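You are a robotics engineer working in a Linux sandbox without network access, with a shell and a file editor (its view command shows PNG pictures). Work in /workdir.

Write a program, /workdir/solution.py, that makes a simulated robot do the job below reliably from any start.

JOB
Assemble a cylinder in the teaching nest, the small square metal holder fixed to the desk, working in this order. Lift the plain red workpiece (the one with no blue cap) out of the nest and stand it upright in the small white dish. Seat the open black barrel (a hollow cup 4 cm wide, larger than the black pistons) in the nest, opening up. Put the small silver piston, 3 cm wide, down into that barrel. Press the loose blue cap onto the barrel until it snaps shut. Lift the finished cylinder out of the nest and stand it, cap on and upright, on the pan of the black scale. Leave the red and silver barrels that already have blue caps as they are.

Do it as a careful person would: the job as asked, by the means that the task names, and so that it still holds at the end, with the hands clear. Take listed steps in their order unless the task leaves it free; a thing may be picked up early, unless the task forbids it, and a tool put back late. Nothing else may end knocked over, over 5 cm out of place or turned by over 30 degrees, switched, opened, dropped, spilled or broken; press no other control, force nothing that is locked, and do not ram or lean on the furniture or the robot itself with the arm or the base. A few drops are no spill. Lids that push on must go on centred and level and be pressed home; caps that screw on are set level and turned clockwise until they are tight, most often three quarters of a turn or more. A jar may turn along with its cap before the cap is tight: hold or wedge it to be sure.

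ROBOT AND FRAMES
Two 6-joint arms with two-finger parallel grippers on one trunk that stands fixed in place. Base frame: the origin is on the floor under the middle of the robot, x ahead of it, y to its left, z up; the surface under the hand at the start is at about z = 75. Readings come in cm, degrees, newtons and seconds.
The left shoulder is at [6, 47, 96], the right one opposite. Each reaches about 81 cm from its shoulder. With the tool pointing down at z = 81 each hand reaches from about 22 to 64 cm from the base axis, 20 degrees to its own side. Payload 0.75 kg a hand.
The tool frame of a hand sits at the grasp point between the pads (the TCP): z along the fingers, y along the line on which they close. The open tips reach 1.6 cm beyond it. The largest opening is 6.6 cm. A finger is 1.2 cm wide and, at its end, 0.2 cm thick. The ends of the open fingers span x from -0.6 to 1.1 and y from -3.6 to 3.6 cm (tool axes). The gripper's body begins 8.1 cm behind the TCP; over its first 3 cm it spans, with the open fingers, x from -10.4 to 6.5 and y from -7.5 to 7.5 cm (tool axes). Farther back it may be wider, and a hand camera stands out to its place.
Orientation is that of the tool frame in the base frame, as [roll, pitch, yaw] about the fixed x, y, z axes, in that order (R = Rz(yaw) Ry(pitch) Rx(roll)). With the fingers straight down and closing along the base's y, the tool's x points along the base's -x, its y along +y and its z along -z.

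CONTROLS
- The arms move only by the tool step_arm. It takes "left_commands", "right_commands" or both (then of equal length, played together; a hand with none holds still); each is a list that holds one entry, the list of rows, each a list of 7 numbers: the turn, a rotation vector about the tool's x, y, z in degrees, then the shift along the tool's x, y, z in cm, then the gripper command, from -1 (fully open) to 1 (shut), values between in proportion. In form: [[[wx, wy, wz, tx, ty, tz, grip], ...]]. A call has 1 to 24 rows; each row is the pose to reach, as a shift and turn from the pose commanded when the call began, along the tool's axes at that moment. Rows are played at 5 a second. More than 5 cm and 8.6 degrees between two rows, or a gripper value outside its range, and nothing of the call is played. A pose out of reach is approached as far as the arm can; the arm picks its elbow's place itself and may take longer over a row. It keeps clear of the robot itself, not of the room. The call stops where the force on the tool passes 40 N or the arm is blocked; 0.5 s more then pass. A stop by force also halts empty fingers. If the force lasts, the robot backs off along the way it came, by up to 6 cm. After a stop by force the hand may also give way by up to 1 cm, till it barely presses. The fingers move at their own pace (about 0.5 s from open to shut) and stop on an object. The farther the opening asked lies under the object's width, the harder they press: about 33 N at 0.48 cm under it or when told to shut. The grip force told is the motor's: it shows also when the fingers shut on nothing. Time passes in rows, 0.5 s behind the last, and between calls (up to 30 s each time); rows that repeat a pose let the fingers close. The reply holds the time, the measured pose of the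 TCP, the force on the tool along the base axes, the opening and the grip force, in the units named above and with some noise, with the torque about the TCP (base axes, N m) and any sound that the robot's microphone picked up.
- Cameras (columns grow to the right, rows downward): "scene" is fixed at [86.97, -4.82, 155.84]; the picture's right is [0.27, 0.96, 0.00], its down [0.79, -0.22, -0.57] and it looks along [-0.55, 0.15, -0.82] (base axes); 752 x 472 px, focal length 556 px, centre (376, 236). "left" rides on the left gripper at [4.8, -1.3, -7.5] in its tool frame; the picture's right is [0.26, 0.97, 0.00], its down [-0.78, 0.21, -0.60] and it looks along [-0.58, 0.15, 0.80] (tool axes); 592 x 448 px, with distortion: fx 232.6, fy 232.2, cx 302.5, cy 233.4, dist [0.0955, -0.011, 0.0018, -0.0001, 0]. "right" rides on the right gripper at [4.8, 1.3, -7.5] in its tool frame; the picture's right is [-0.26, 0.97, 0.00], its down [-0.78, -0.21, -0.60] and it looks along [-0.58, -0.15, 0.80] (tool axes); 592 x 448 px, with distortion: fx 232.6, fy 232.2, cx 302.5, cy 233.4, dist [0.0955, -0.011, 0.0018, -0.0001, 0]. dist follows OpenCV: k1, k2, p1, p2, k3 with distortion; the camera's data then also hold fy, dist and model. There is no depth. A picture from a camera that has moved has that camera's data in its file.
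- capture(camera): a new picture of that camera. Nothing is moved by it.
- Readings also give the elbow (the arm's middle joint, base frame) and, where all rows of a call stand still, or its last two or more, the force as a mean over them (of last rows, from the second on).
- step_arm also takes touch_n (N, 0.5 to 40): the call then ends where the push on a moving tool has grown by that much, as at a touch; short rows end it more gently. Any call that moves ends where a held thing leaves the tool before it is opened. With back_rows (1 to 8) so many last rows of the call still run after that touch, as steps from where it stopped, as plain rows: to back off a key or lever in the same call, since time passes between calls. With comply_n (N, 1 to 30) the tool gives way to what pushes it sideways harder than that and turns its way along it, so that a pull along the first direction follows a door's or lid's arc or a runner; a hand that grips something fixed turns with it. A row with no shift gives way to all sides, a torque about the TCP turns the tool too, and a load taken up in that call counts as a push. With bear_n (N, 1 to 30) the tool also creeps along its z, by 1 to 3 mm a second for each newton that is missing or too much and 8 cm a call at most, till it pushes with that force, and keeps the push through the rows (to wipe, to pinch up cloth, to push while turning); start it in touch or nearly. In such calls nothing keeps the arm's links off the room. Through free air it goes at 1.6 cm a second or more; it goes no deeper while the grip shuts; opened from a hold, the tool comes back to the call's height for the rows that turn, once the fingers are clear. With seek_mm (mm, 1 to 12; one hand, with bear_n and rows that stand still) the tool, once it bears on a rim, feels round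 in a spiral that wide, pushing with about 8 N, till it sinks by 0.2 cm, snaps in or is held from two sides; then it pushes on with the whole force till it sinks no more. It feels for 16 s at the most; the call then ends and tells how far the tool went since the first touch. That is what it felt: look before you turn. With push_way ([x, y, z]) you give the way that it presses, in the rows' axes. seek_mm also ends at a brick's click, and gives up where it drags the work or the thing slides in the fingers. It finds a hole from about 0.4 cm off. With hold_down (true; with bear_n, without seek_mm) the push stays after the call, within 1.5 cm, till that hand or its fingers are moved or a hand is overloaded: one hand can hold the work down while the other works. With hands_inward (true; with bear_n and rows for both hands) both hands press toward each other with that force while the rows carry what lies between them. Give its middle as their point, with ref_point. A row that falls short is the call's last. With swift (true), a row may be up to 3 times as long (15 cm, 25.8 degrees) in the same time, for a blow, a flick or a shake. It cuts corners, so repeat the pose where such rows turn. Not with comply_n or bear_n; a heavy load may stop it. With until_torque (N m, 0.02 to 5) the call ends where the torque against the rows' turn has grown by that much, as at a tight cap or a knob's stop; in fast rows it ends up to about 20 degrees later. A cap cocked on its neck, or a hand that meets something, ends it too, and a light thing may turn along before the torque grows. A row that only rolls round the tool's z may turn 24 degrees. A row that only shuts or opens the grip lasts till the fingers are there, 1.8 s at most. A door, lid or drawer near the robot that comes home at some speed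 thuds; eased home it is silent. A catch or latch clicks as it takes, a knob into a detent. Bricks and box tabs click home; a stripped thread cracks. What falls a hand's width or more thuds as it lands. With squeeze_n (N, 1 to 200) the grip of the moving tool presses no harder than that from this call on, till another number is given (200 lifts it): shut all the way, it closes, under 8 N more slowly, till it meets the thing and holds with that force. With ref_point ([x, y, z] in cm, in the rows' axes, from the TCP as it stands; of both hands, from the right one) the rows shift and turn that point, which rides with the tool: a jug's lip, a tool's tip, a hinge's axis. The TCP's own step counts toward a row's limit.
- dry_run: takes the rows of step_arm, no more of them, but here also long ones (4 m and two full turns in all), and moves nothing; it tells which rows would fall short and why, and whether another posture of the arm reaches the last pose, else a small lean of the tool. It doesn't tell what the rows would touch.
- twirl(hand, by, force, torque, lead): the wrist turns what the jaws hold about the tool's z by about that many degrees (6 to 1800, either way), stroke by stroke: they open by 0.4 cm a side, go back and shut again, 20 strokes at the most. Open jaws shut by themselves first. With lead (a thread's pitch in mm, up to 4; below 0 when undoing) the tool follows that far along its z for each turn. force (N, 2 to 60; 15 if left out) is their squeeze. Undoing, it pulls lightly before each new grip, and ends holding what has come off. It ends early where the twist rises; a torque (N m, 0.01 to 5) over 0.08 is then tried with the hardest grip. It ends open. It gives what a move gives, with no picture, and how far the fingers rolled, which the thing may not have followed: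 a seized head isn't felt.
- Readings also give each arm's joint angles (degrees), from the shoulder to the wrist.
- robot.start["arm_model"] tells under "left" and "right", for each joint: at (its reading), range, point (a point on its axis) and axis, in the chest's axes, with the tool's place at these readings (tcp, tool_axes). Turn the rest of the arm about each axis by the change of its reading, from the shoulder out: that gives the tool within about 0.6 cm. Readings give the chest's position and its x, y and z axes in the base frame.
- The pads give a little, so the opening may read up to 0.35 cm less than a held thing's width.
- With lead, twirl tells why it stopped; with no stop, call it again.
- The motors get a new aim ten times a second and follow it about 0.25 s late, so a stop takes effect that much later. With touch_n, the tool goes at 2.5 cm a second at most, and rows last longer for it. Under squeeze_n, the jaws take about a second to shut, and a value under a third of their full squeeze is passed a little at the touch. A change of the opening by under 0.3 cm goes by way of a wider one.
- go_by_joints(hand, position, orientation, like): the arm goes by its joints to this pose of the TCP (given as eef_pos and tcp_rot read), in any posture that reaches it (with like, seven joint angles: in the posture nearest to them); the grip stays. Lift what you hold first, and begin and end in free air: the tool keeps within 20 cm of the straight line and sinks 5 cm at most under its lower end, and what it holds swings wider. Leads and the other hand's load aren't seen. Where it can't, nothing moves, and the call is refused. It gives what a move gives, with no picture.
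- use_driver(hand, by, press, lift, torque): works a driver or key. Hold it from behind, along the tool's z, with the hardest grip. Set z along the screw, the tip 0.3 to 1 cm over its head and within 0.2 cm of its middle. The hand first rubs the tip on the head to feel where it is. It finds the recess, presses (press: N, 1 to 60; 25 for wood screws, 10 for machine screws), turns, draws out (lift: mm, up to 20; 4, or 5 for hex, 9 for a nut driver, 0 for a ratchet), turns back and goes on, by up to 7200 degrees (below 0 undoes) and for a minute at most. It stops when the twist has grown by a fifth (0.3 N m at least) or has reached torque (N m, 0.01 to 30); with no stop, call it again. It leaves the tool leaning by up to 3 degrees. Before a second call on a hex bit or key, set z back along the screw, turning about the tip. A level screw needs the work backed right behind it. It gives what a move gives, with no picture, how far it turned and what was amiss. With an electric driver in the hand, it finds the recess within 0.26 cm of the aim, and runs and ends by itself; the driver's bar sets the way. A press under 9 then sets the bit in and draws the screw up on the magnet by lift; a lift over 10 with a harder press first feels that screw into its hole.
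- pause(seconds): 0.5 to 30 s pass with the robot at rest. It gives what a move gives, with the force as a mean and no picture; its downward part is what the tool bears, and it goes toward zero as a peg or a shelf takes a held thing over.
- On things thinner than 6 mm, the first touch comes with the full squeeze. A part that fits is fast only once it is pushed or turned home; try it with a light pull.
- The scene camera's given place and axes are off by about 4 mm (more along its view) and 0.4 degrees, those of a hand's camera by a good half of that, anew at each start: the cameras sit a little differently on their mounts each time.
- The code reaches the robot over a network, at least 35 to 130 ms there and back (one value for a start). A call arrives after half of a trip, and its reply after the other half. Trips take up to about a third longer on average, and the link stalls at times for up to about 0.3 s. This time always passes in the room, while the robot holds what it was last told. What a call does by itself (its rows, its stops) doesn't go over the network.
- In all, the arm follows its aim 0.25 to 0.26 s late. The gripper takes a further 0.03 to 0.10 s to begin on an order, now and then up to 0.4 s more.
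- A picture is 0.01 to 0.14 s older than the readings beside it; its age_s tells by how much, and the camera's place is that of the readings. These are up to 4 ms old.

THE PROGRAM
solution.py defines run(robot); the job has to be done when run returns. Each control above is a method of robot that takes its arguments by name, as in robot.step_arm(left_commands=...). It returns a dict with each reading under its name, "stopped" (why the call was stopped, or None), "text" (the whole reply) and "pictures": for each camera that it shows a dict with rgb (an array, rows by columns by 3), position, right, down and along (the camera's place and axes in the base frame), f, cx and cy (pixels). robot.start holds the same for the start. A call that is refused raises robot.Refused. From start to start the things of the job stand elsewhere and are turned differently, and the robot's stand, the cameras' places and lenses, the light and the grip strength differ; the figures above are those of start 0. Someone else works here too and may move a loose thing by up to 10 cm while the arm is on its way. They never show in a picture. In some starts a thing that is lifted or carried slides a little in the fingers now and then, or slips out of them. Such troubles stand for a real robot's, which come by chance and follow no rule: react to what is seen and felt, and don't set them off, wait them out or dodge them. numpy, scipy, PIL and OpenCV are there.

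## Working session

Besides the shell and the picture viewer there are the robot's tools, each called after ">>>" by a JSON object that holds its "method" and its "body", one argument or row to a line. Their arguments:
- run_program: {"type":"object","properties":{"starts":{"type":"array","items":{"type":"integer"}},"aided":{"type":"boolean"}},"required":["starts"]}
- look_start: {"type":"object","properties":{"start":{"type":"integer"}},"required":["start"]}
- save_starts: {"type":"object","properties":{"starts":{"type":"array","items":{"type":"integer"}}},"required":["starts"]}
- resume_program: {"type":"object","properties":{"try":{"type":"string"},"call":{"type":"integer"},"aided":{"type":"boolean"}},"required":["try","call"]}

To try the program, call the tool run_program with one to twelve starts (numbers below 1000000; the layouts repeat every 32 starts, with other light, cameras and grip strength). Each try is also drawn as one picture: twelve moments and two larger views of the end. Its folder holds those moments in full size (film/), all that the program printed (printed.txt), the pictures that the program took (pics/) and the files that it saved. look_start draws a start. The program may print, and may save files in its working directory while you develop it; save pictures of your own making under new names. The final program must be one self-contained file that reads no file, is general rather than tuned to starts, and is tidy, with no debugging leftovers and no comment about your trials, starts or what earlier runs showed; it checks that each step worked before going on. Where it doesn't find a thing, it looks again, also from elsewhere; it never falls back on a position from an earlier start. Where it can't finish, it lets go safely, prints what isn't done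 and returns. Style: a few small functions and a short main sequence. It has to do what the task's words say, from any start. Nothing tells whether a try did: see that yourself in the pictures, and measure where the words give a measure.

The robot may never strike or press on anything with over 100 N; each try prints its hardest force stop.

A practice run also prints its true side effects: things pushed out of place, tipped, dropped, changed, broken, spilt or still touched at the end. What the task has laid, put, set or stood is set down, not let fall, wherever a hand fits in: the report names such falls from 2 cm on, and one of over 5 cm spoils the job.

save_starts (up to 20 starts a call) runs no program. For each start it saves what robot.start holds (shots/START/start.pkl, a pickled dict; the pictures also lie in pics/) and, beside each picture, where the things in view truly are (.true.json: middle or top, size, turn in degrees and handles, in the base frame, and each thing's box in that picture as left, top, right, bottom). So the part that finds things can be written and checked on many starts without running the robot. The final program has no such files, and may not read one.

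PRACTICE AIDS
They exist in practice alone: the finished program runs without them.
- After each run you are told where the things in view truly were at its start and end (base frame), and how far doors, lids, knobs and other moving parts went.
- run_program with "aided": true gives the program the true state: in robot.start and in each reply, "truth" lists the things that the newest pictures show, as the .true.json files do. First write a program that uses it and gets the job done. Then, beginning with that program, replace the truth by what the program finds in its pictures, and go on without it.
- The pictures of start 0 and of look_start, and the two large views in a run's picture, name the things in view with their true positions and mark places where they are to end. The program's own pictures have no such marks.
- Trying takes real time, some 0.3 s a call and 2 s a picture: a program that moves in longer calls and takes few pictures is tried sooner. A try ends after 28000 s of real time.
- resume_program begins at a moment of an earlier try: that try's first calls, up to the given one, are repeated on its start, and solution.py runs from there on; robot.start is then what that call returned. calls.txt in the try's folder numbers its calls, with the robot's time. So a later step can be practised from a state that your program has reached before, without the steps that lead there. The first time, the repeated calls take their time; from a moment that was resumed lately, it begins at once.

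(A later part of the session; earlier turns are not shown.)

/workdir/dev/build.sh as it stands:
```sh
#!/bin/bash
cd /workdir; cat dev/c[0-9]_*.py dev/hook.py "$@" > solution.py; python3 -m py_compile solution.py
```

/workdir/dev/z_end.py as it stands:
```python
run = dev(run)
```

View /workdir/tmp/m244.png

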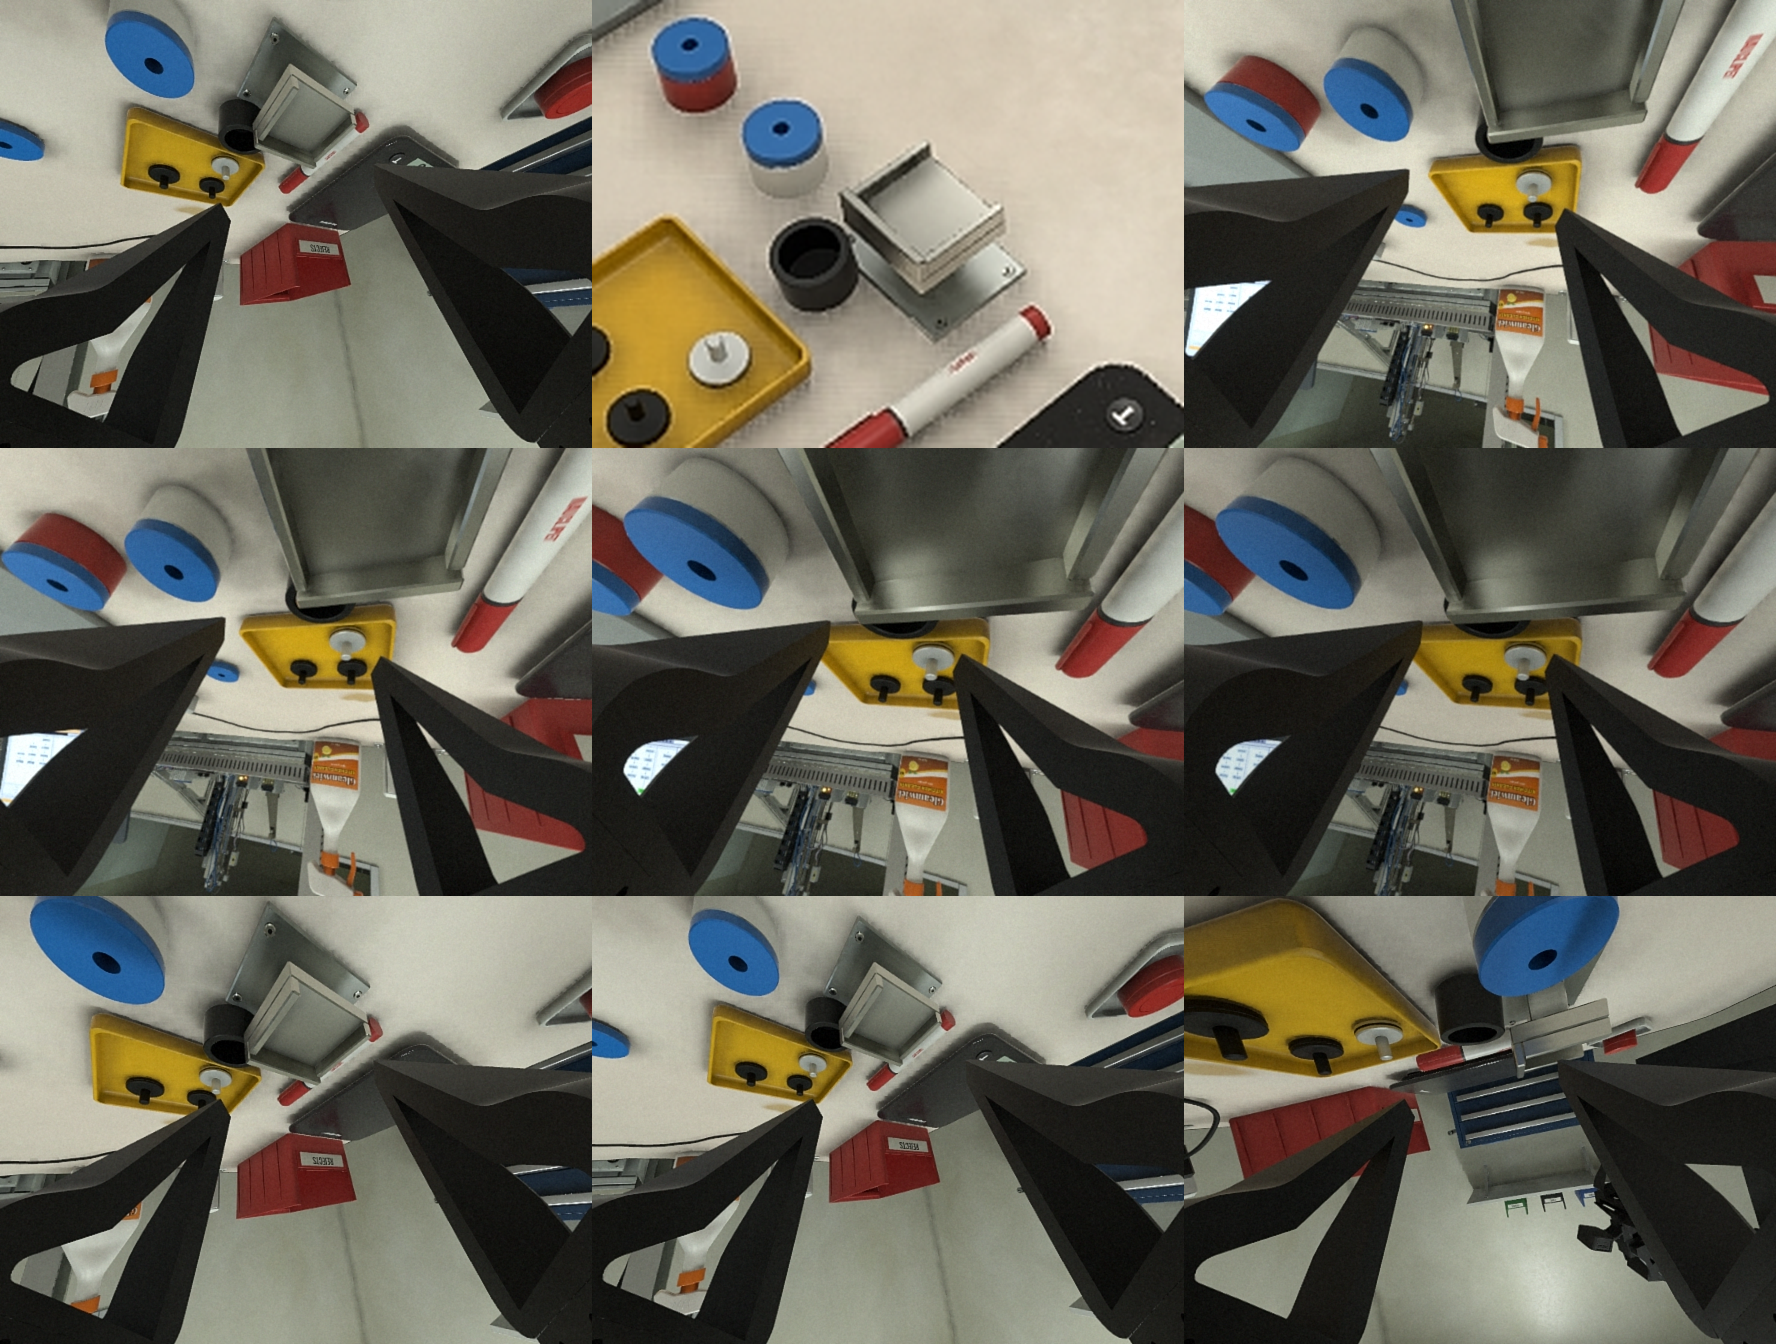

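```bash
cd /workdir && cp solution.py dev/old/final044.py && sh dev/build.sh dev/z_end.py && wc -l solution.py
```

```text
1367 solution.py
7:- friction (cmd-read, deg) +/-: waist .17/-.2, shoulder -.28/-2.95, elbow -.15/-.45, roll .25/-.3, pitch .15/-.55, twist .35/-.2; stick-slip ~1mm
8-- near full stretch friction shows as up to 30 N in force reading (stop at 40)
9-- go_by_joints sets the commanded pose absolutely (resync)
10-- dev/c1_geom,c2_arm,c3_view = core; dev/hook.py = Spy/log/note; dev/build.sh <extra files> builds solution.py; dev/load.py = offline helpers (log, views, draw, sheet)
--
```

>>> {"method": "run_program", "body": {
  "starts": [257,258,260,261,263,264,266,267,268,269,271,272]
}}

```text
start 257: the program ran to its end; ended at 342 s after 188 calls; force stops 0; side effects: none; picture: runs/045_start257/film.png
truly, at the start (base frame, cm): red workpiece middle [48.5, -6.5, 80.0], turned -90.0 degrees; white weighing dish top [38.4, 1.1, 75.2], turned 78.0 degrees; black cylinder barrel middle [56.9, -24.9, 76.2], turned 62.0 degrees; teaching nest on the desk top [48.5, -6.5, 78.8], turned -90.0 degrees; silver piston middle [59.7, -8.5, 76.4], turned -90.0 degrees; black cylinder barrel top [56.9, -24.9, 75.3], turned 62.0 degrees; parts scale pan top [58.8, 13.0, 76.8], turned -90.0 degrees; white weighing dish middle [38.4, 1.1, 75.6], turned 78.0 degrees; parts scale tare button middle [48.4, 7.5, 76.9], slid to -0.0 (shut 0.0, open 0.2); blue barrel cap middle [50.0, -24.0, 77.8], turned -90.0 degrees; marker pen middle [54.0, 0.0, 75.9], turned -2.0 degrees; red cylinder barrel middle [50.0, -24.0, 76.2], turned -90.0 degrees; blue barrel cap middle [50.0, -16.0, 77.8], turned -90.0 degrees; parts scale middle [57.0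, 13.0, 75.9], turned -90.0 degrees; silver cylinder barrel middle [50.0, -16.0, 76.2], turned -90.0 degrees; grey workpiece pallet middle [54.5, -40.0, 75.6], turned -90.0 degrees
truly, at the end (base frame, cm): red workpiece middle [38.6, 1.4, 76.6], turned -63.0 degrees; white weighing dish top [38.5, 1.2, 75.2], turned 78.0 degrees; black cylinder barrel middle [58.8, 13.4, 78.0], turned 64.0 degrees; teaching nest on the desk top [48.5, -6.5, 78.8], turned -90.0 degrees; black cylinder barrel top [58.8, 13.4, 77.1], turned 64.0 degrees; parts scale pan top [58.8, 13.0, 76.8], turned -90.0 degrees; blue barrel cap middle [50.0, -24.0, 77.8], turned -90.0 degrees; red cylinder barrel middle [50.0, -24.0, 76.2], turned -90.0 degrees; grey workpiece pallet middle [54.5, -40.0, 75.6], turned -90.0 degrees; blue barrel cap middle [50.0, -16.0, 77.8], turned -90.0 degrees; silver cylinder barrel middle [50.0, -16.0, 76.2], turned -90.0 degrees; parts scale tare button middle [48.4, 7.5, 76.9], slid to -0.0 (shut 0.0, open 0.2); blue barrel cap middle [58.8, 13.4, 79.6], turned -94.0 degrees; parts scale middle [57.0, 13.0, 75.9], turned -90.0 degrees; cross screwdriver middle [48.5, -64.0, 76.5], turned -87.0 degrees; feed key middle [68.9, -38.0, 78.4], slid to -0.0 (shut 0.0, open 0.2)
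truly, parts that move: parts scale tare button slides from 0 (shut) to 2 (open) mm: -0 at the start, -0 to -0 on the way, -0 at the end; feed key slides from 0 (shut) to 2 (open) mm: -0 at the start, -0 to -0 on the way, -0 at the end
The cylinder is assembled and stands on the scale.

start 258: the program ran to its end; ended at 333 s after 182 calls; force stops 0; side effects: none; picture: runs/045_start258/film.png
truly, at the start (base frame, cm): red workpiece middle [47.5, -6.3, 80.0], turned 172.0 degrees; white weighing dish top [29.4, 10.7, 75.2], turned 60.0 degrees; black cylinder barrel middle [56.8, -23.7, 76.2], turned -90.0 degrees; teaching nest on the desk top [48.5, -6.5, 78.8], turned -90.0 degrees; silver piston middle [59.7, -8.5, 76.4], turned -90.0 degrees; black cylinder barrel top [56.8, -23.7, 75.3], turned -90.0 degrees; parts scale pan top [58.8, 13.0, 76.8], turned -90.0 degrees; white weighing dish middle [29.4, 10.7, 75.6], turned 60.0 degrees; parts scale tare button middle [48.4, 7.5, 76.9], slid to -0.0 (shut 0.0, open 0.2); marker pen middle [54.0, 0.0, 75.9], turned -2.0 degrees; parts scale middle [57.0, 13.0, 75.9], turned -90.0 degrees; blue barrel cap middle [50.0, -16.0, 77.8], turned -90.0 degrees; silver cylinder barrel middle [50.0, -16.0, 76.2], turned -90.0 degrees; blue barrel cap middle [50.0, -24.0, 77.8], turned -90.0 degrees; red cylinder barrel middle [50.0, -24.0, 76.2], turned -90.0 degrees; yellow piston tray middle [62.0, -11.0, 75.8], turned -90.0 degrees
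truly, at the end (base frame, cm): red workpiece middle [29.7, 11.2, 76.6], turned -149.0 degrees; white weighing dish top [29.5, 10.9, 75.2], turned 60.0 degrees; black cylinder barrel middle [57.0, 14.3, 78.0], turned -27.0 degrees; teaching nest on the desk top [48.5, -6.5, 78.8], turned -90.0 degrees; black cylinder barrel top [57.0, 14.3, 77.1], turned -27.0 degrees; parts scale pan top [58.8, 13.0, 76.8], turned -90.0 degrees; blue barrel cap middle [50.0, -24.0, 77.8], turned -90.0 degrees; red cylinder barrel middle [50.0, -24.0, 76.2], turned -90.0 degrees; grey workpiece pallet middle [54.5, -40.0, 75.6], turned -90.0 degrees; blue barrel cap middle [50.0, -16.0, 77.8], turned -90.0 degrees; silver cylinder barrel middle [50.0, -16.0, 76.2], turned -90.0 degrees; white weighing dish middle [29.5, 10.9, 75.6], turned 60.0 degrees; blue barrel cap middle [57.0, 14.3, 79.6], turned -38.0 degrees; parts scale tare button middle [48.4, 7.5, 76.9], slid to -0.0 (shut 0.0, open 0.2); parts scale middle [57.0, 13.0, 75.9], turned -90.0 degrees; cross screwdriver middle [48.5, -64.0, 76.5], turned -87.0 degrees
truly, parts that move: parts scale tare button slides from 0 (shut) to 2 (open) mm: -0 at the start, -0 to -0 on the way, -0 at the end; feed key slides from 0 (shut) to 2 (open) mm: -0 at the start, -0 to -0 on the way, -0 at the end
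The cylinder is assembled and stands on the scale.

start 260: the program ran to its end; ended at 358 s after 193 calls; force stops 0; side effects: none; picture: runs/045_start260/film.png
truly, at the start (base frame, cm): red workpiece middle [48.5, 3.5, 80.0], turned -90.0 degrees; white weighing dish top [39.0, 24.8, 75.2], turned 142.0 degrees; black cylinder barrel middle [57.9, -11.5, 76.2], turned -6.0 degrees; teaching nest on the desk top [48.5, 3.5, 78.8], turned -90.0 degrees; silver piston middle [59.7, 1.5, 76.4], turned -90.0 degrees; black cylinder barrel top [57.9, -11.5, 75.3], turned -6.0 degrees; parts scale pan top [58.8, 23.0, 76.8], turned -90.0 degrees; white weighing dish middle [39.0, 24.8, 75.6], turned 142.0 degrees; parts scale tare button middle [48.4, 17.5, 76.9], slid to -0.0 (shut 0.0, open 0.2); parts scale middle [57.0, 23.0, 75.9], turned -90.0 degrees; marker pen middle [54.0, 10.0, 75.9], turned -2.0 degrees; blue barrel cap middle [50.0, -6.0, 77.8], turned -90.0 degrees; blue barrel cap middle [50.0, -14.0, 77.8], turned -90.0 degrees; silver cylinder barrel middle [50.0, -6.0, 76.2], turned -90.0 degrees; red cylinder barrel middle [50.0, -14.0, 76.2], turned -90.0 degrees; black piston middle [64.3, 1.5, 76.4], turned -90.0 degrees
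truly, at the end (base frame, cm): red workpiece middle [39.1, 24.7, 76.6], turned -48.0 degrees; white weighing dish top [39.1, 24.8, 75.2], turned 142.0 degrees; black cylinder barrel middle [57.6, 22.3, 78.0], turned 37.0 degrees; teaching nest on the desk top [48.5, 3.5, 78.8], turned -90.0 degrees; black cylinder barrel top [57.6, 22.3, 77.1], turned 37.0 degrees; parts scale pan top [58.8, 23.0, 76.8], turned -90.0 degrees; white weighing dish middle [39.1, 24.8, 75.6], turned 142.0 degrees; parts scale tare button middle [48.4, 17.5, 76.9], slid to -0.0 (shut 0.0, open 0.2); grey workpiece pallet middle [54.5, -30.0, 75.6], turned -90.0 degrees; blue barrel cap middle [57.6, 22.3, 79.6], turned -33.0 degrees; cross screwdriver middle [48.5, -54.0, 76.5], turned -87.0 degrees; blue barrel cap middle [50.0, -14.0, 77.8], turned -90.0 degrees; parts scale middle [57.0, 23.0, 75.9], turned -90.0 degrees; red cylinder barrel middle [50.0, -14.0, 76.2], turned -90.0 degrees; marker pen middle [54.0, 10.0, 75.9], turned -2.0 degrees; blue barrel cap middle [50.0, -6.0, 77.8], turned -90.0 degrees
truly, parts that move: parts scale tare button slides from 0 (shut) to 2 (open) mm: -0 at the start, -0 to -0 on the way, -0 at the end; feed key slides from 0 (shut) to 2 (open) mm: -0 at the start, -0 to -0 on the way, -0 at the end
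Setback: the loose blue cap is not at [49.5 -6.1 75.2]
The cylinder is assembled and stands on the scale.

start 261: the program ran to its end; ended at 358 s after 194 calls; force stops 0; side effects: none; picture: runs/045_start261/film.png
truly, at the start (base frame, cm): red workpiece middle [48.5, -1.5, 80.0], turned -90.0 degrees; white weighing dish top [32.9, 2.2, 75.2], turned -94.0 degrees; black cylinder barrel middle [56.8, -17.6, 76.2], turned -97.0 degrees; teaching nest on the desk top [48.5, -1.5, 78.8], turned -90.0 degrees; silver piston middle [59.7, -3.5, 76.4], turned -90.0 degrees; black cylinder barrel top [56.8, -17.6, 75.3], turned -97.0 degrees; parts scale pan top [58.8, 18.0, 76.8], turned -90.0 degrees; blue barrel cap middle [50.0, -19.0, 77.8], turned -90.0 degrees; white weighing dish middle [32.9, 2.2, 75.6], turned -94.0 degrees; blue barrel cap middle [50.0, -11.0, 77.8], turned -90.0 degrees; parts scale tare button middle [48.4, 12.5, 76.9], slid to -0.0 (shut 0.0, open 0.2); red cylinder barrel middle [50.0, -19.0, 76.2], turned -90.0 degrees; silver cylinder barrel middle [50.0, -11.0, 76.2], turned -90.0 degrees; marker pen middle [54.0, 5.0, 75.9], turned -2.0 degrees; parts scale middle [57.0, 18.0, 75.9], turned -90.0 degrees; grey workpiece pallet middle [54.5, -35.0, 75.6], turned -90.0 degrees
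truly, at the end (base frame, cm): red workpiece middle [33.0, 2.6, 76.6], turned -59.0 degrees; white weighing dish top [33.0, 2.3, 75.2], turned -94.0 degrees; black cylinder barrel middle [57.4, 17.8, 78.0], turned -56.0 degrees; teaching nest on the desk top [48.5, -1.5, 78.8], turned -90.0 degrees; black cylinder barrel top [57.4, 17.8, 77.1], turned -56.0 degrees; parts scale pan top [58.8, 18.0, 76.8], turned -90.0 degrees; blue barrel cap middle [50.0, -19.0, 77.8], turned -90.0 degrees; grey workpiece pallet middle [54.5, -35.0, 75.6], turned -90.0 degrees; red cylinder barrel middle [50.0, -19.0, 76.2], turned -90.0 degrees; parts scale tare button middle [48.4, 12.5, 76.9], slid to -0.0 (shut 0.0, open 0.2); blue barrel cap middle [57.4, 17.8, 79.6], turned -33.0 degrees; blue barrel cap middle [50.0, -11.0, 77.8], turned -90.0 degrees; parts scale middle [57.0, 18.0, 75.9], turned -90.0 degrees; silver cylinder barrel middle [50.0, -11.0, 76.2], turned -90.0 degrees; cross screwdriver middle [48.5, -59.0, 76.5], turned -87.0 degrees; white weighing dish middle [33.0, 2.3, 75.6], turned -94.0 degrees
truly, parts that move: parts scale tare button slides from 0 (shut) to 2 (open) mm: -0 at the start, -0 to -0 on the way, -0 at the end; feed key slides from 0 (shut) to 2 (open) mm: -0 at the start, -0 to -0 on the way, -0 at the end
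The cylinder is assembled and stands on the scale.

start 263: the program ran to its end; ended at 456 s after 259 calls; force stops 1, the hardest at 40 N; side effects: none; picture: runs/045_start263/film.png
truly, at the start (base frame, cm): red workpiece middle [47.9, -1.9, 80.0], turned 158.0 degrees; white weighing dish top [31.3, 8.0, 75.2], turned -75.0 degrees; black cylinder barrel middle [56.6, -17.7, 76.2], turned 66.0 degrees; teaching nest on the desk top [48.5, -1.5, 78.8], turned -90.0 degrees; silver piston middle [59.7, -3.5, 76.4], turned -90.0 degrees; black cylinder barrel top [56.6, -17.7, 75.3], turned 66.0 degrees; parts scale pan top [58.8, 18.0, 76.8], turned -90.0 degrees; white weighing dish middle [31.3, 8.0, 75.6], turned -75.0 degrees; blue barrel cap middle [50.0, -19.0, 77.8], turned -90.0 degrees; blue barrel cap middle [50.0, -11.0, 77.8], turned -90.0 degrees; parts scale tare button middle [48.4, 12.5, 76.9], slid to -0.0 (shut 0.0, open 0.2); red cylinder barrel middle [50.0, -19.0, 76.2], turned -90.0 degrees; silver cylinder barrel middle [50.0, -11.0, 76.2], turned -90.0 degrees; marker pen middle [54.0, 5.0, 75.9], turned -2.0 degrees; parts scale middle [57.0, 18.0, 75.9], turned -90.0 degrees; grey workpiece pallet middle [54.5, -35.0, 75.6], turned -90.0 degrees
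truly, at the end (base frame, cm): red workpiece middle [31.7, 8.7, 76.6], turned -168.0 degrees; white weighing dish top [31.5, 8.4, 75.2], turned -75.0 degrees; black cylinder barrel middle [57.6, 18.5, 78.0], turned 109.0 degrees; teaching nest on the desk top [48.5, -1.5, 78.8], turned -90.0 degrees; black cylinder barrel top [57.6, 18.5, 77.1], turned 109.0 degrees; parts scale pan top [58.8, 18.0, 76.8], turned -90.0 degrees; blue barrel cap middle [50.0, -19.0, 77.8], turned -90.0 degrees; grey workpiece pallet middle [54.5, -35.0, 75.6], turned -90.0 degrees; red cylinder barrel middle [50.0, -19.0, 76.2], turned -90.0 degrees; blue barrel cap middle [57.6, 18.5, 79.6], turned -57.0 degrees; parts scale tare button middle [48.4, 12.5, 76.9], slid to -0.0 (shut 0.0, open 0.2); blue barrel cap middle [50.0, -11.0, 77.8], turned -90.0 degrees; white weighing dish middle [31.5, 8.4, 75.6], turned -75.0 degrees; parts scale middle [57.0, 18.0, 75.9], turned -90.0 degrees; cross screwdriver middle [48.5, -59.0, 76.5], turned -87.0 degrees; silver cylinder barrel middle [50.0, -11.0, 76.2], turned -90.0 degrees
truly, parts that move: parts scale tare button slides from 0 (shut) to 2 (open) mm: -0 at the start, -0 to -0 on the way, -0 at the end; feed key slides from 0 (shut) to 2 (open) mm: -0 at the start, -0 to -0 on the way, -0 at the end
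Setback: the right arm was stopped: stopped in row 5 (right hand): the force on the tool passed its limit at 40 N (the readings are from after the stop); the commanded pose is now the measured one
Setback: the finished cylinder is not at [48.8 -1.3 79. ]
The cylinder is assembled and stands on the scale.

start 264: the program ran to its end; ended at 333 s after 187 calls; force stops 0; side effects: none; picture: runs/045_start264/film.png
truly, at the start (base frame, cm): red workpiece middle [48.5, -6.5, 80.0], turned -90.0 degrees; white weighing dish top [40.0, 7.6, 75.2], turned 102.0 degrees; black cylinder barrel middle [58.8, -23.0, 76.2], turned 23.0 degrees; teaching nest on the desk top [48.5, -6.5, 78.8], turned -90.0 degrees; silver piston middle [59.7, -8.5, 76.4], turned -90.0 degrees; black cylinder barrel top [58.8, -23.0, 75.3], turned 23.0 degrees; parts scale pan top [58.8, 13.0, 76.8], turned -90.0 degrees; white weighing dish middle [40.0, 7.6, 75.6], turned 102.0 degrees; parts scale tare button middle [48.4, 7.5, 76.9], slid to -0.0 (shut 0.0, open 0.2); blue barrel cap middle [50.0, -24.0, 77.8], turned -90.0 degrees; blue barrel cap middle [50.0, -16.0, 77.8], turned -90.0 degrees; marker pen middle [54.0, 0.0, 75.9], turned -2.0 degrees; red cylinder barrel middle [50.0, -24.0, 76.2], turned -90.0 degrees; silver cylinder barrel middle [50.0, -16.0, 76.2], turned -90.0 degrees; parts scale middle [57.0, 13.0, 75.9], turned -90.0 degrees; grey workpiece pallet middle [54.5, -40.0, 75.6], turned -90.0 degrees
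truly, at the end (base frame, cm): red workpiece middle [40.3, 7.8, 76.6], turned -60.0 degrees; white weighing dish top [40.1, 7.7, 75.2], turned 102.0 degrees; black cylinder barrel middle [56.2, 13.0, 78.0], turned 23.0 degrees; teaching nest on the desk top [48.5, -6.5, 78.8], turned -90.0 degrees; black cylinder barrel top [56.2, 13.0, 77.1], turned 23.0 degrees; parts scale pan top [58.8, 13.0, 76.8], turned -90.0 degrees; blue barrel cap middle [50.0, -24.0, 77.8], turned -90.0 degrees; red cylinder barrel middle [50.0, -24.0, 76.2], turned -90.0 degrees; grey workpiece pallet middle [54.5, -40.0, 75.6], turned -90.0 degrees; blue barrel cap middle [50.0, -16.0, 77.8], turned -90.0 degrees; silver cylinder barrel middle [50.0, -16.0, 76.2], turned -90.0 degrees; blue barrel cap middle [56.2, 13.0, 79.6], turned -100.0 degrees; white weighing dish middle [40.1, 7.7, 75.6], turned 102.0 degrees; parts scale tare button middle [48.4, 7.5, 76.9], slid to -0.0 (shut 0.0, open 0.2); parts scale middle [57.0, 13.0, 75.9], turned -90.0 degrees; cross screwdriver middle [48.5, -64.0, 76.5], turned -87.0 degrees
truly, parts that move: parts scale tare button slides from 0 (shut) to 2 (open) mm: -0 at the start, -0 to -0 on the way, -0 at the end; feed key slides from 0 (shut) to 2 (open) mm: -0 at the start, -0 to -0 on the way, -0 at the end
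The cylinder is assembled and stands on the scale.

start 266: the program ran to its end; ended at 441 s after 216 calls; force stops 0; side effects: none; picture: runs/045_start266/film.png
truly, at the start (base frame, cm): red workpiece middle [48.5, -6.5, 80.0], turned -90.0 degrees; white weighing dish top [34.9, 16.6, 75.2], turned 35.0 degrees; black cylinder barrel middle [58.5, -20.9, 76.2], turned -67.0 degrees; teaching nest on the desk top [48.5, -6.5, 78.8], turned -90.0 degrees; silver piston middle [59.7, -8.5, 76.4], turned -90.0 degrees; black cylinder barrel top [58.5, -20.9, 75.3], turned -67.0 degrees; parts scale pan top [58.8, 13.0, 76.8], turned -90.0 degrees; white weighing dish middle [34.9, 16.6, 75.6], turned 35.0 degrees; parts scale tare button middle [48.4, 7.5, 76.9], slid to -0.0 (shut 0.0, open 0.2); parts scale middle [57.0, 13.0, 75.9], turned -90.0 degrees; marker pen middle [54.0, 0.0, 75.9], turned -2.0 degrees; blue barrel cap middle [50.0, -16.0, 77.8], turned -90.0 degrees; blue barrel cap middle [50.0, -24.0, 77.8], turned -90.0 degrees; silver cylinder barrel middle [50.0, -16.0, 76.2], turned -90.0 degrees; red cylinder barrel middle [50.0, -24.0, 76.2], turned -90.0 degrees
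truly, at the end (base frame, cm): red workpiece middle [34.9, 17.6, 76.6], turned -146.0 degrees; white weighing dish top [35.0, 16.5, 75.2], turned 35.0 degrees; black cylinder barrel middle [58.3, 12.4, 78.0], turned -89.0 degrees; teaching nest on the desk top [48.5, -6.5, 78.8], turned -90.0 degrees; black cylinder barrel top [58.3, 12.4, 77.1], turned -89.0 degrees; parts scale pan top [58.8, 13.0, 76.8], turned -90.0 degrees; blue barrel cap middle [50.0, -24.0, 77.8], turned -90.0 degrees; red cylinder barrel middle [50.0, -24.0, 76.2], turned -90.0 degrees; white weighing dish middle [35.0, 16.5, 75.6], turned 35.0 degrees; grey workpiece pallet middle [54.5, -40.0, 75.6], turned -90.0 degrees; blue barrel cap middle [50.0, -16.0, 77.8], turned -90.0 degrees; silver cylinder barrel middle [50.0, -16.0, 76.2], turned -90.0 degrees; parts scale tare button middle [48.4, 7.5, 76.9], slid to -0.0 (shut 0.0, open 0.2); blue barrel cap middle [58.3, 12.4, 79.6], turned -99.0 degrees; parts scale middle [57.0, 13.0, 75.9], turned -90.0 degrees; cross screwdriver middle [48.5, -64.0, 76.5], turned -87.0 degrees
truly, parts that move: parts scale tare button slides from 0 (shut) to 2 (open) mm: -0 at the start, -0 to -0 on the way, -0 at the end; feed key slides from 0 (shut) to 2 (open) mm: -0 at the start, -0 to -0 on the way, -0 at the end; swing key slides from 0 (shut) to 2 (open) mm: -0 at the start, -0 to -0 on the way, -0 at the end; test key slides from 0 (shut) to 2 (open) mm: -0 at the start, -0 to -0 on the way, -0 at the end
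The cylinder is assembled and stands on the scale.

start 267: the program ran to its end; ended at 405 s after 212 calls; force stops 0; side effects: none; picture: runs/045_start267/film.png
truly, at the start (base frame, cm): red workpiece middle [48.5, -1.5, 80.0], turned -90.0 degrees; white weighing dish top [38.8, 13.4, 75.2], turned 175.0 degrees; black cylinder barrel middle [55.6, -17.6, 76.2], turned -5.0 degrees; teaching nest on the desk top [48.5, -1.5, 78.8], turned -90.0 degrees; silver piston middle [59.7, -3.5, 76.4], turned -90.0 degrees; black cylinder barrel top [55.6, -17.6, 75.3], turned -5.0 degrees; parts scale pan top [58.8, 18.0, 76.8], turned -90.0 degrees; blue barrel cap middle [50.0, -19.0, 77.8], turned -90.0 degrees; red cylinder barrel middle [50.0, -19.0, 76.2], turned -90.0 degrees; blue barrel cap middle [50.0, -11.0, 77.8], turned -90.0 degrees; silver cylinder barrel middle [50.0, -11.0, 76.2], turned -90.0 degrees; white weighing dish middle [38.8, 13.4, 75.6], turned 175.0 degrees; parts scale tare button middle [48.4, 12.5, 76.9], slid to -0.0 (shut 0.0, open 0.2); grey workpiece pallet middle [54.5, -35.0, 75.6], turned -90.0 degrees; marker pen middle [54.0, 5.0, 75.9], turned -2.0 degrees; blue barrel cap middle [65.0, -19.0, 75.5], turned -90.0 degrees
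truly, at the end (base frame, cm): red workpiece middle [39.3, 13.1, 76.6], turned -153.0 degrees; white weighing dish top [38.8, 13.3, 75.2], turned 175.0 degrees; black cylinder barrel middle [57.4, 17.2, 78.0], turned 17.0 degrees; teaching nest on the desk top [48.5, -1.5, 78.8], turned -90.0 degrees; black cylinder barrel top [57.4, 17.2, 77.1], turned 17.0 degrees; parts scale pan top [58.8, 18.0, 76.8], turned -90.0 degrees; blue barrel cap middle [50.0, -19.0, 77.8], turned -90.0 degrees; grey workpiece pallet middle [54.5, -35.0, 75.6], turned -90.0 degrees; red cylinder barrel middle [50.0, -19.0, 76.2], turned -90.0 degrees; white weighing dish middle [38.8, 13.3, 75.6], turned 175.0 degrees; parts scale tare button middle [48.4, 12.5, 76.9], slid to -0.0 (shut 0.0, open 0.2); blue barrel cap middle [57.4, 17.2, 79.6], turned -43.0 degrees; blue barrel cap middle [50.0, -11.0, 77.8], turned -90.0 degrees; parts scale middle [57.0, 18.0, 75.9], turned -90.0 degrees; cross screwdriver middle [48.5, -59.0, 76.5], turned -87.0 degrees; silver cylinder barrel middle [50.0, -11.0, 76.2], turned -90.0 degrees
truly, parts that move: parts scale tare button slides from 0 (shut) to 2 (open) mm: -0 at the start, -0 to -0 on the way, -0 at the end; feed key slides from 0 (shut) to 2 (open) mm: -0 at the start, -0 to -0 on the way, -0 at the end
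Setback: the left arm was stopped: stopped in row 8 (left hand): the held thing left the tool; the commanded pose is now the measured one
The cylinder is assembled and stands on the scale.

start 268: the program ran to its end; ended at 393 s after 207 calls; force stops 0; side effects: none; picture: runs/045_start268/film.png
truly, at the start (base frame, cm): red workpiece middle [43.5, -1.5, 80.0], turned -90.0 degrees; white weighing dish top [23.1, 1.2, 75.2], turned -161.0 degrees; black cylinder barrel middle [51.0, -18.6, 76.2], turned 73.0 degrees; teaching nest on the desk top [43.5, -1.5, 78.8], turned -90.0 degrees; silver piston middle [54.7, -3.5, 76.4], turned -90.0 degrees; black cylinder barrel top [51.0, -18.6, 75.3], turned 73.0 degrees; parts scale pan top [53.8, 18.0, 76.8], turned -90.0 degrees; blue barrel cap middle [45.0, -19.0, 77.8], turned -90.0 degrees; white weighing dish middle [23.1, 1.2, 75.6], turned -161.0 degrees; blue barrel cap middle [45.0, -11.0, 77.8], turned -90.0 degrees; red cylinder barrel middle [45.0, -19.0, 76.2], turned -90.0 degrees; silver cylinder barrel middle [45.0, -11.0, 76.2], turned -90.0 degrees; parts scale tare button middle [43.4, 12.5, 76.9], slid to -0.0 (shut 0.0, open 0.2); marker pen middle [49.0, 5.0, 75.9], turned -2.0 degrees; grey workpiece pallet middle [49.5, -35.0, 75.6], turned -90.0 degrees; blue barrel cap middle [60.0, -19.0, 75.5], turned -90.0 degrees
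truly, at the end (base frame, cm): red workpiece middle [23.3, 1.4, 76.6], turned 18.0 degrees; white weighing dish top [23.2, 1.3, 75.2], turned -161.0 degrees; black cylinder barrel middle [52.8, 19.6, 78.0], turned 91.0 degrees; teaching nest on the desk top [43.5, -1.5, 78.8], turned -90.0 degrees; black cylinder barrel top [52.8, 19.6, 77.1], turned 91.0 degrees; parts scale pan top [53.8, 18.0, 76.8], turned -90.0 degrees; blue barrel cap middle [45.0, -19.0, 77.8], turned -90.0 degrees; grey workpiece pallet middle [49.5, -35.0, 75.6], turned -90.0 degrees; red cylinder barrel middle [45.0, -19.0, 76.2], turned -90.0 degrees; blue barrel cap middle [52.8, 19.6, 79.6], turned -60.0 degrees; parts scale tare button middle [43.4, 12.5, 76.9], slid to -0.0 (shut 0.0, open 0.2); blue barrel cap middle [45.0, -11.0, 77.8], turned -90.0 degrees; parts scale middle [52.0, 18.0, 75.9], turned -90.0 degrees; silver cylinder barrel middle [45.0, -11.0, 76.2], turned -90.0 degrees; cross screwdriver middle [43.5, -59.0, 76.5], turned -87.0 degrees; feed key middle [63.9, -33.0, 78.4], slid to -0.0 (shut 0.0, open 0.2)
truly, parts that move: parts scale tare button slides from 0 (shut) to 2 (open) mm: -0 at the start, -0 to -0 on the way, -0 at the end; feed key slides from 0 (shut) to 2 (open) mm: -0 at the start, -0 to -0 on the way, -0 at the end
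Setback: the black barrel has slid in the fingers
The cylinder is assembled and stands on the scale.

start 269: the program ran to its end; ended at 337 s after 187 calls; force stops 0; side effects: none; picture: runs/045_start269/film.png
truly, at the start (base frame, cm): red workpiece middle [48.5, -1.5, 80.0], turned -90.0 degrees; white weighing dish top [28.5, 2.6, 75.2], turned -29.0 degrees; black cylinder barrel middle [56.2, -18.0, 76.2], turned 8.0 degrees; teaching nest on the desk top [48.5, -1.5, 78.8], turned -90.0 degrees; silver piston middle [59.7, -3.5, 76.4], turned -90.0 degrees; black cylinder barrel top [56.2, -18.0, 75.3], turned 8.0 degrees; parts scale pan top [58.8, 18.0, 76.8], turned -90.0 degrees; white weighing dish middle [28.5, 2.6, 75.6], turned -29.0 degrees; parts scale tare button middle [48.4, 12.5, 76.9], slid to -0.0 (shut 0.0, open 0.2); blue barrel cap middle [50.0, -19.0, 77.8], turned -90.0 degrees; marker pen middle [54.0, 5.0, 75.9], turned -2.0 degrees; red cylinder barrel middle [50.0, -19.0, 76.2], turned -90.0 degrees; blue barrel cap middle [50.0, -11.0, 77.8], turned -90.0 degrees; silver cylinder barrel middle [50.0, -11.0, 76.2], turned -90.0 degrees; parts scale middle [57.0, 18.0, 75.9], turned -90.0 degrees; grey workpiece pallet middle [54.5, -35.0, 75.6], turned -90.0 degrees
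truly, at the end (base frame, cm): red workpiece middle [28.4, 2.8, 76.6], turned -73.0 degrees; white weighing dish top [28.6, 2.7, 75.2], turned -29.0 degrees; black cylinder barrel middle [58.2, 18.3, 78.0], turned 3.0 degrees; teaching nest on the desk top [48.5, -1.5, 78.8], turned -90.0 degrees; black cylinder barrel top [58.2, 18.3, 77.1], turned 3.0 degrees; parts scale pan top [58.8, 18.0, 76.8], turned -90.0 degrees; blue barrel cap middle [50.0, -19.0, 77.8], turned -90.0 degrees; grey workpiece pallet middle [54.5, -35.0, 75.6], turned -90.0 degrees; red cylinder barrel middle [50.0, -19.0, 76.2], turned -90.0 degrees; parts scale tare button middle [48.4, 12.5, 76.9], slid to -0.0 (shut 0.0, open 0.2); blue barrel cap middle [58.2, 18.3, 79.6], turned -73.0 degrees; blue barrel cap middle [50.0, -11.0, 77.8], turned -90.0 degrees; parts scale middle [57.0, 18.0, 75.9], turned -90.0 degrees; cross screwdriver middle [48.5, -59.0, 76.5], turned -87.0 degrees; silver cylinder barrel middle [50.0, -11.0, 76.2], turned -90.0 degrees; white weighing dish middle [28.6, 2.7, 75.6], turned -29.0 degrees
truly, parts that move: parts scale tare button slides from 0 (shut) to 2 (open) mm: -0 at the start, -0 to -0 on the way, -0 at the end; feed key slides from 0 (shut) to 2 (open) mm: -0 at the start, -0 to -0 on the way, -0 at the end; swing key slides from 0 (shut) to 2 (open) mm: -0 at the start, -0 to -0 on the way, -0 at the end
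The cylinder is assembled and stands on the scale.

start 271: the program ran to its end; ended at 329 s after 186 calls; force stops 0; side effects: none; picture: runs/045_start271/film.png
truly, at the start (base frame, cm): red workpiece middle [43.5, -1.5, 80.0], turned -90.0 degrees; white weighing dish top [32.3, 17.1, 75.2], turned 138.0 degrees; black cylinder barrel middle [52.2, -18.4, 76.2], turned 161.0 degrees; teaching nest on the desk top [43.5, -1.5, 78.8], turned -90.0 degrees; silver piston middle [54.7, -3.5, 76.4], turned -90.0 degrees; black cylinder barrel top [52.2, -18.4, 75.3], turned 161.0 degrees; parts scale pan top [53.8, 18.0, 76.8], turned -90.0 degrees; blue barrel cap middle [45.0, -19.0, 77.8], turned -90.0 degrees; parts scale tare button middle [43.4, 12.5, 76.9], slid to -0.0 (shut 0.0, open 0.2); white weighing dish middle [32.3, 17.1, 75.6], turned 138.0 degrees; blue barrel cap middle [45.0, -11.0, 77.8], turned -90.0 degrees; red cylinder barrel middle [45.0, -19.0, 76.2], turned -90.0 degrees; silver cylinder barrel middle [45.0, -11.0, 76.2], turned -90.0 degrees; marker pen middle [49.0, 5.0, 75.9], turned -2.0 degrees; parts scale middle [52.0, 18.0, 75.9], turned -90.0 degrees; grey workpiece pallet middle [49.5, -35.0, 75.6], turned -90.0 degrees
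truly, at the end (base frame, cm): red workpiece middle [32.4, 16.7, 76.6], turned -55.0 degrees; white weighing dish top [32.3, 17.1, 75.2], turned 138.0 degrees; black cylinder barrel middle [52.9, 18.4, 78.0], turned -172.0 degrees; teaching nest on the desk top [43.5, -1.5, 78.8], turned -90.0 degrees; black cylinder barrel top [52.9, 18.4, 77.1], turned -172.0 degrees; parts scale pan top [53.8, 18.0, 76.8], turned -90.0 degrees; grey workpiece pallet middle [49.5, -35.0, 75.6], turned -90.0 degrees; blue barrel cap middle [45.0, -19.0, 77.8], turned -90.0 degrees; white weighing dish middle [32.3, 17.1, 75.6], turned 138.0 degrees; red cylinder barrel middle [45.0, -19.0, 76.2], turned -90.0 degrees; blue barrel cap middle [52.9, 18.4, 79.6], turned -40.0 degrees; parts scale tare button middle [43.4, 12.5, 76.9], slid to -0.0 (shut 0.0, open 0.2); parts scale middle [52.0, 18.0, 75.9], turned -90.0 degrees; blue barrel cap middle [45.0, -11.0, 77.8], turned -90.0 degrees; cross screwdriver middle [43.5, -59.0, 76.5], turned -87.0 degrees; silver cylinder barrel middle [45.0, -11.0, 76.2], turned -90.0 degrees
truly, parts that move: parts scale tare button slides from 0 (shut) to 2 (open) mm: -0 at the start, -0 to -0 on the way, -0 at the end; feed key slides from 0 (shut) to 2 (open) mm: -0 at the start, -0 to -0 on the way, -0 at the end
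The cylinder is assembled and stands on the scale.

start 272: the program ran to its end; ended at 340 s after 189 calls; force stops 0; side effects: none; picture: runs/045_start272/film.png
truly, at the start (base frame, cm): red workpiece middle [48.5, -6.5, 80.0], turned -90.0 degrees; white weighing dish top [34.6, 16.2, 75.2], turned -52.0 degrees; black cylinder barrel middle [72.1, -25.7, 76.2], turned 73.0 degrees; teaching nest on the desk top [48.5, -6.5, 78.8], turned -90.0 degrees; silver piston middle [59.7, -8.5, 76.4], turned -90.0 degrees; black cylinder barrel top [72.1, -25.7, 75.3], turned 73.0 degrees; parts scale pan top [58.8, 13.0, 76.8], turned -90.0 degrees; white weighing dish middle [34.6, 16.2, 75.6], turned -52.0 degrees; parts scale tare button middle [48.4, 7.5, 76.9], slid to -0.0 (shut 0.0, open 0.2); blue barrel cap middle [50.0, -16.0, 77.8], turned -90.0 degrees; blue barrel cap middle [50.0, -24.0, 77.8], turned -90.0 degrees; silver cylinder barrel middle [50.0, -16.0, 76.2], turned -90.0 degrees; red cylinder barrel middle [50.0, -24.0, 76.2], turned -90.0 degrees; marker pen middle [54.0, 0.0, 75.9], turned -2.0 degrees; parts scale middle [57.0, 13.0, 75.9], turned -90.0 degrees; yellow piston tray middle [62.0, -11.0, 75.8], turned -90.0 degrees
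truly, at the end (base frame, cm): red workpiece middle [34.5, 16.0, 76.6], turned -144.0 degrees; white weighing dish top [34.7, 16.1, 75.2], turned -51.0 degrees; black cylinder barrel middle [58.7, 13.3, 78.0], turned 61.0 degrees; teaching nest on the desk top [48.5, -6.5, 78.8], turned -90.0 degrees; black cylinder barrel top [58.7, 13.3, 77.1], turned 61.0 degrees; parts scale pan top [58.8, 13.0, 76.8], turned -90.0 degrees; blue barrel cap middle [50.0, -24.0, 77.8], turned -90.0 degrees; red cylinder barrel middle [50.0, -24.0, 76.2], turned -90.0 degrees; white weighing dish middle [34.7, 16.1, 75.6], turned -51.0 degrees; grey workpiece pallet middle [54.5, -40.0, 75.6], turned -90.0 degrees; blue barrel cap middle [50.0, -16.0, 77.8], turned -90.0 degrees; silver cylinder barrel middle [50.0, -16.0, 76.2], turned -90.0 degrees; parts scale tare button middle [48.4, 7.5, 76.9], slid to -0.0 (shut 0.0, open 0.2); blue barrel cap middle [58.7, 13.3, 79.6], turned -92.0 degrees; parts scale middle [57.0, 13.0, 75.9], turned -90.0 degrees; cross screwdriver middle [48.5, -64.0, 76.5], turned -87.0 degrees
truly, parts that move: parts scale tare button slides from 0 (shut) to 2 (open) mm: -0 at the start, -0 to -0 on the way, -0 at the end; feed key slides from 0 (shut) to 2 (open) mm: -0 at the start, -0 to -0 on the way, -0 at the end; swing key slides from 0 (shut) to 2 (open) mm: -0 at the start, -0 to -0 on the way, -0 at the end; test key slides from 0 (shut) to 2 (open) mm: -0 at the start, -0 to -0 on the way, -0 at the end
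The cylinder is assembled and stands on the scale.
```

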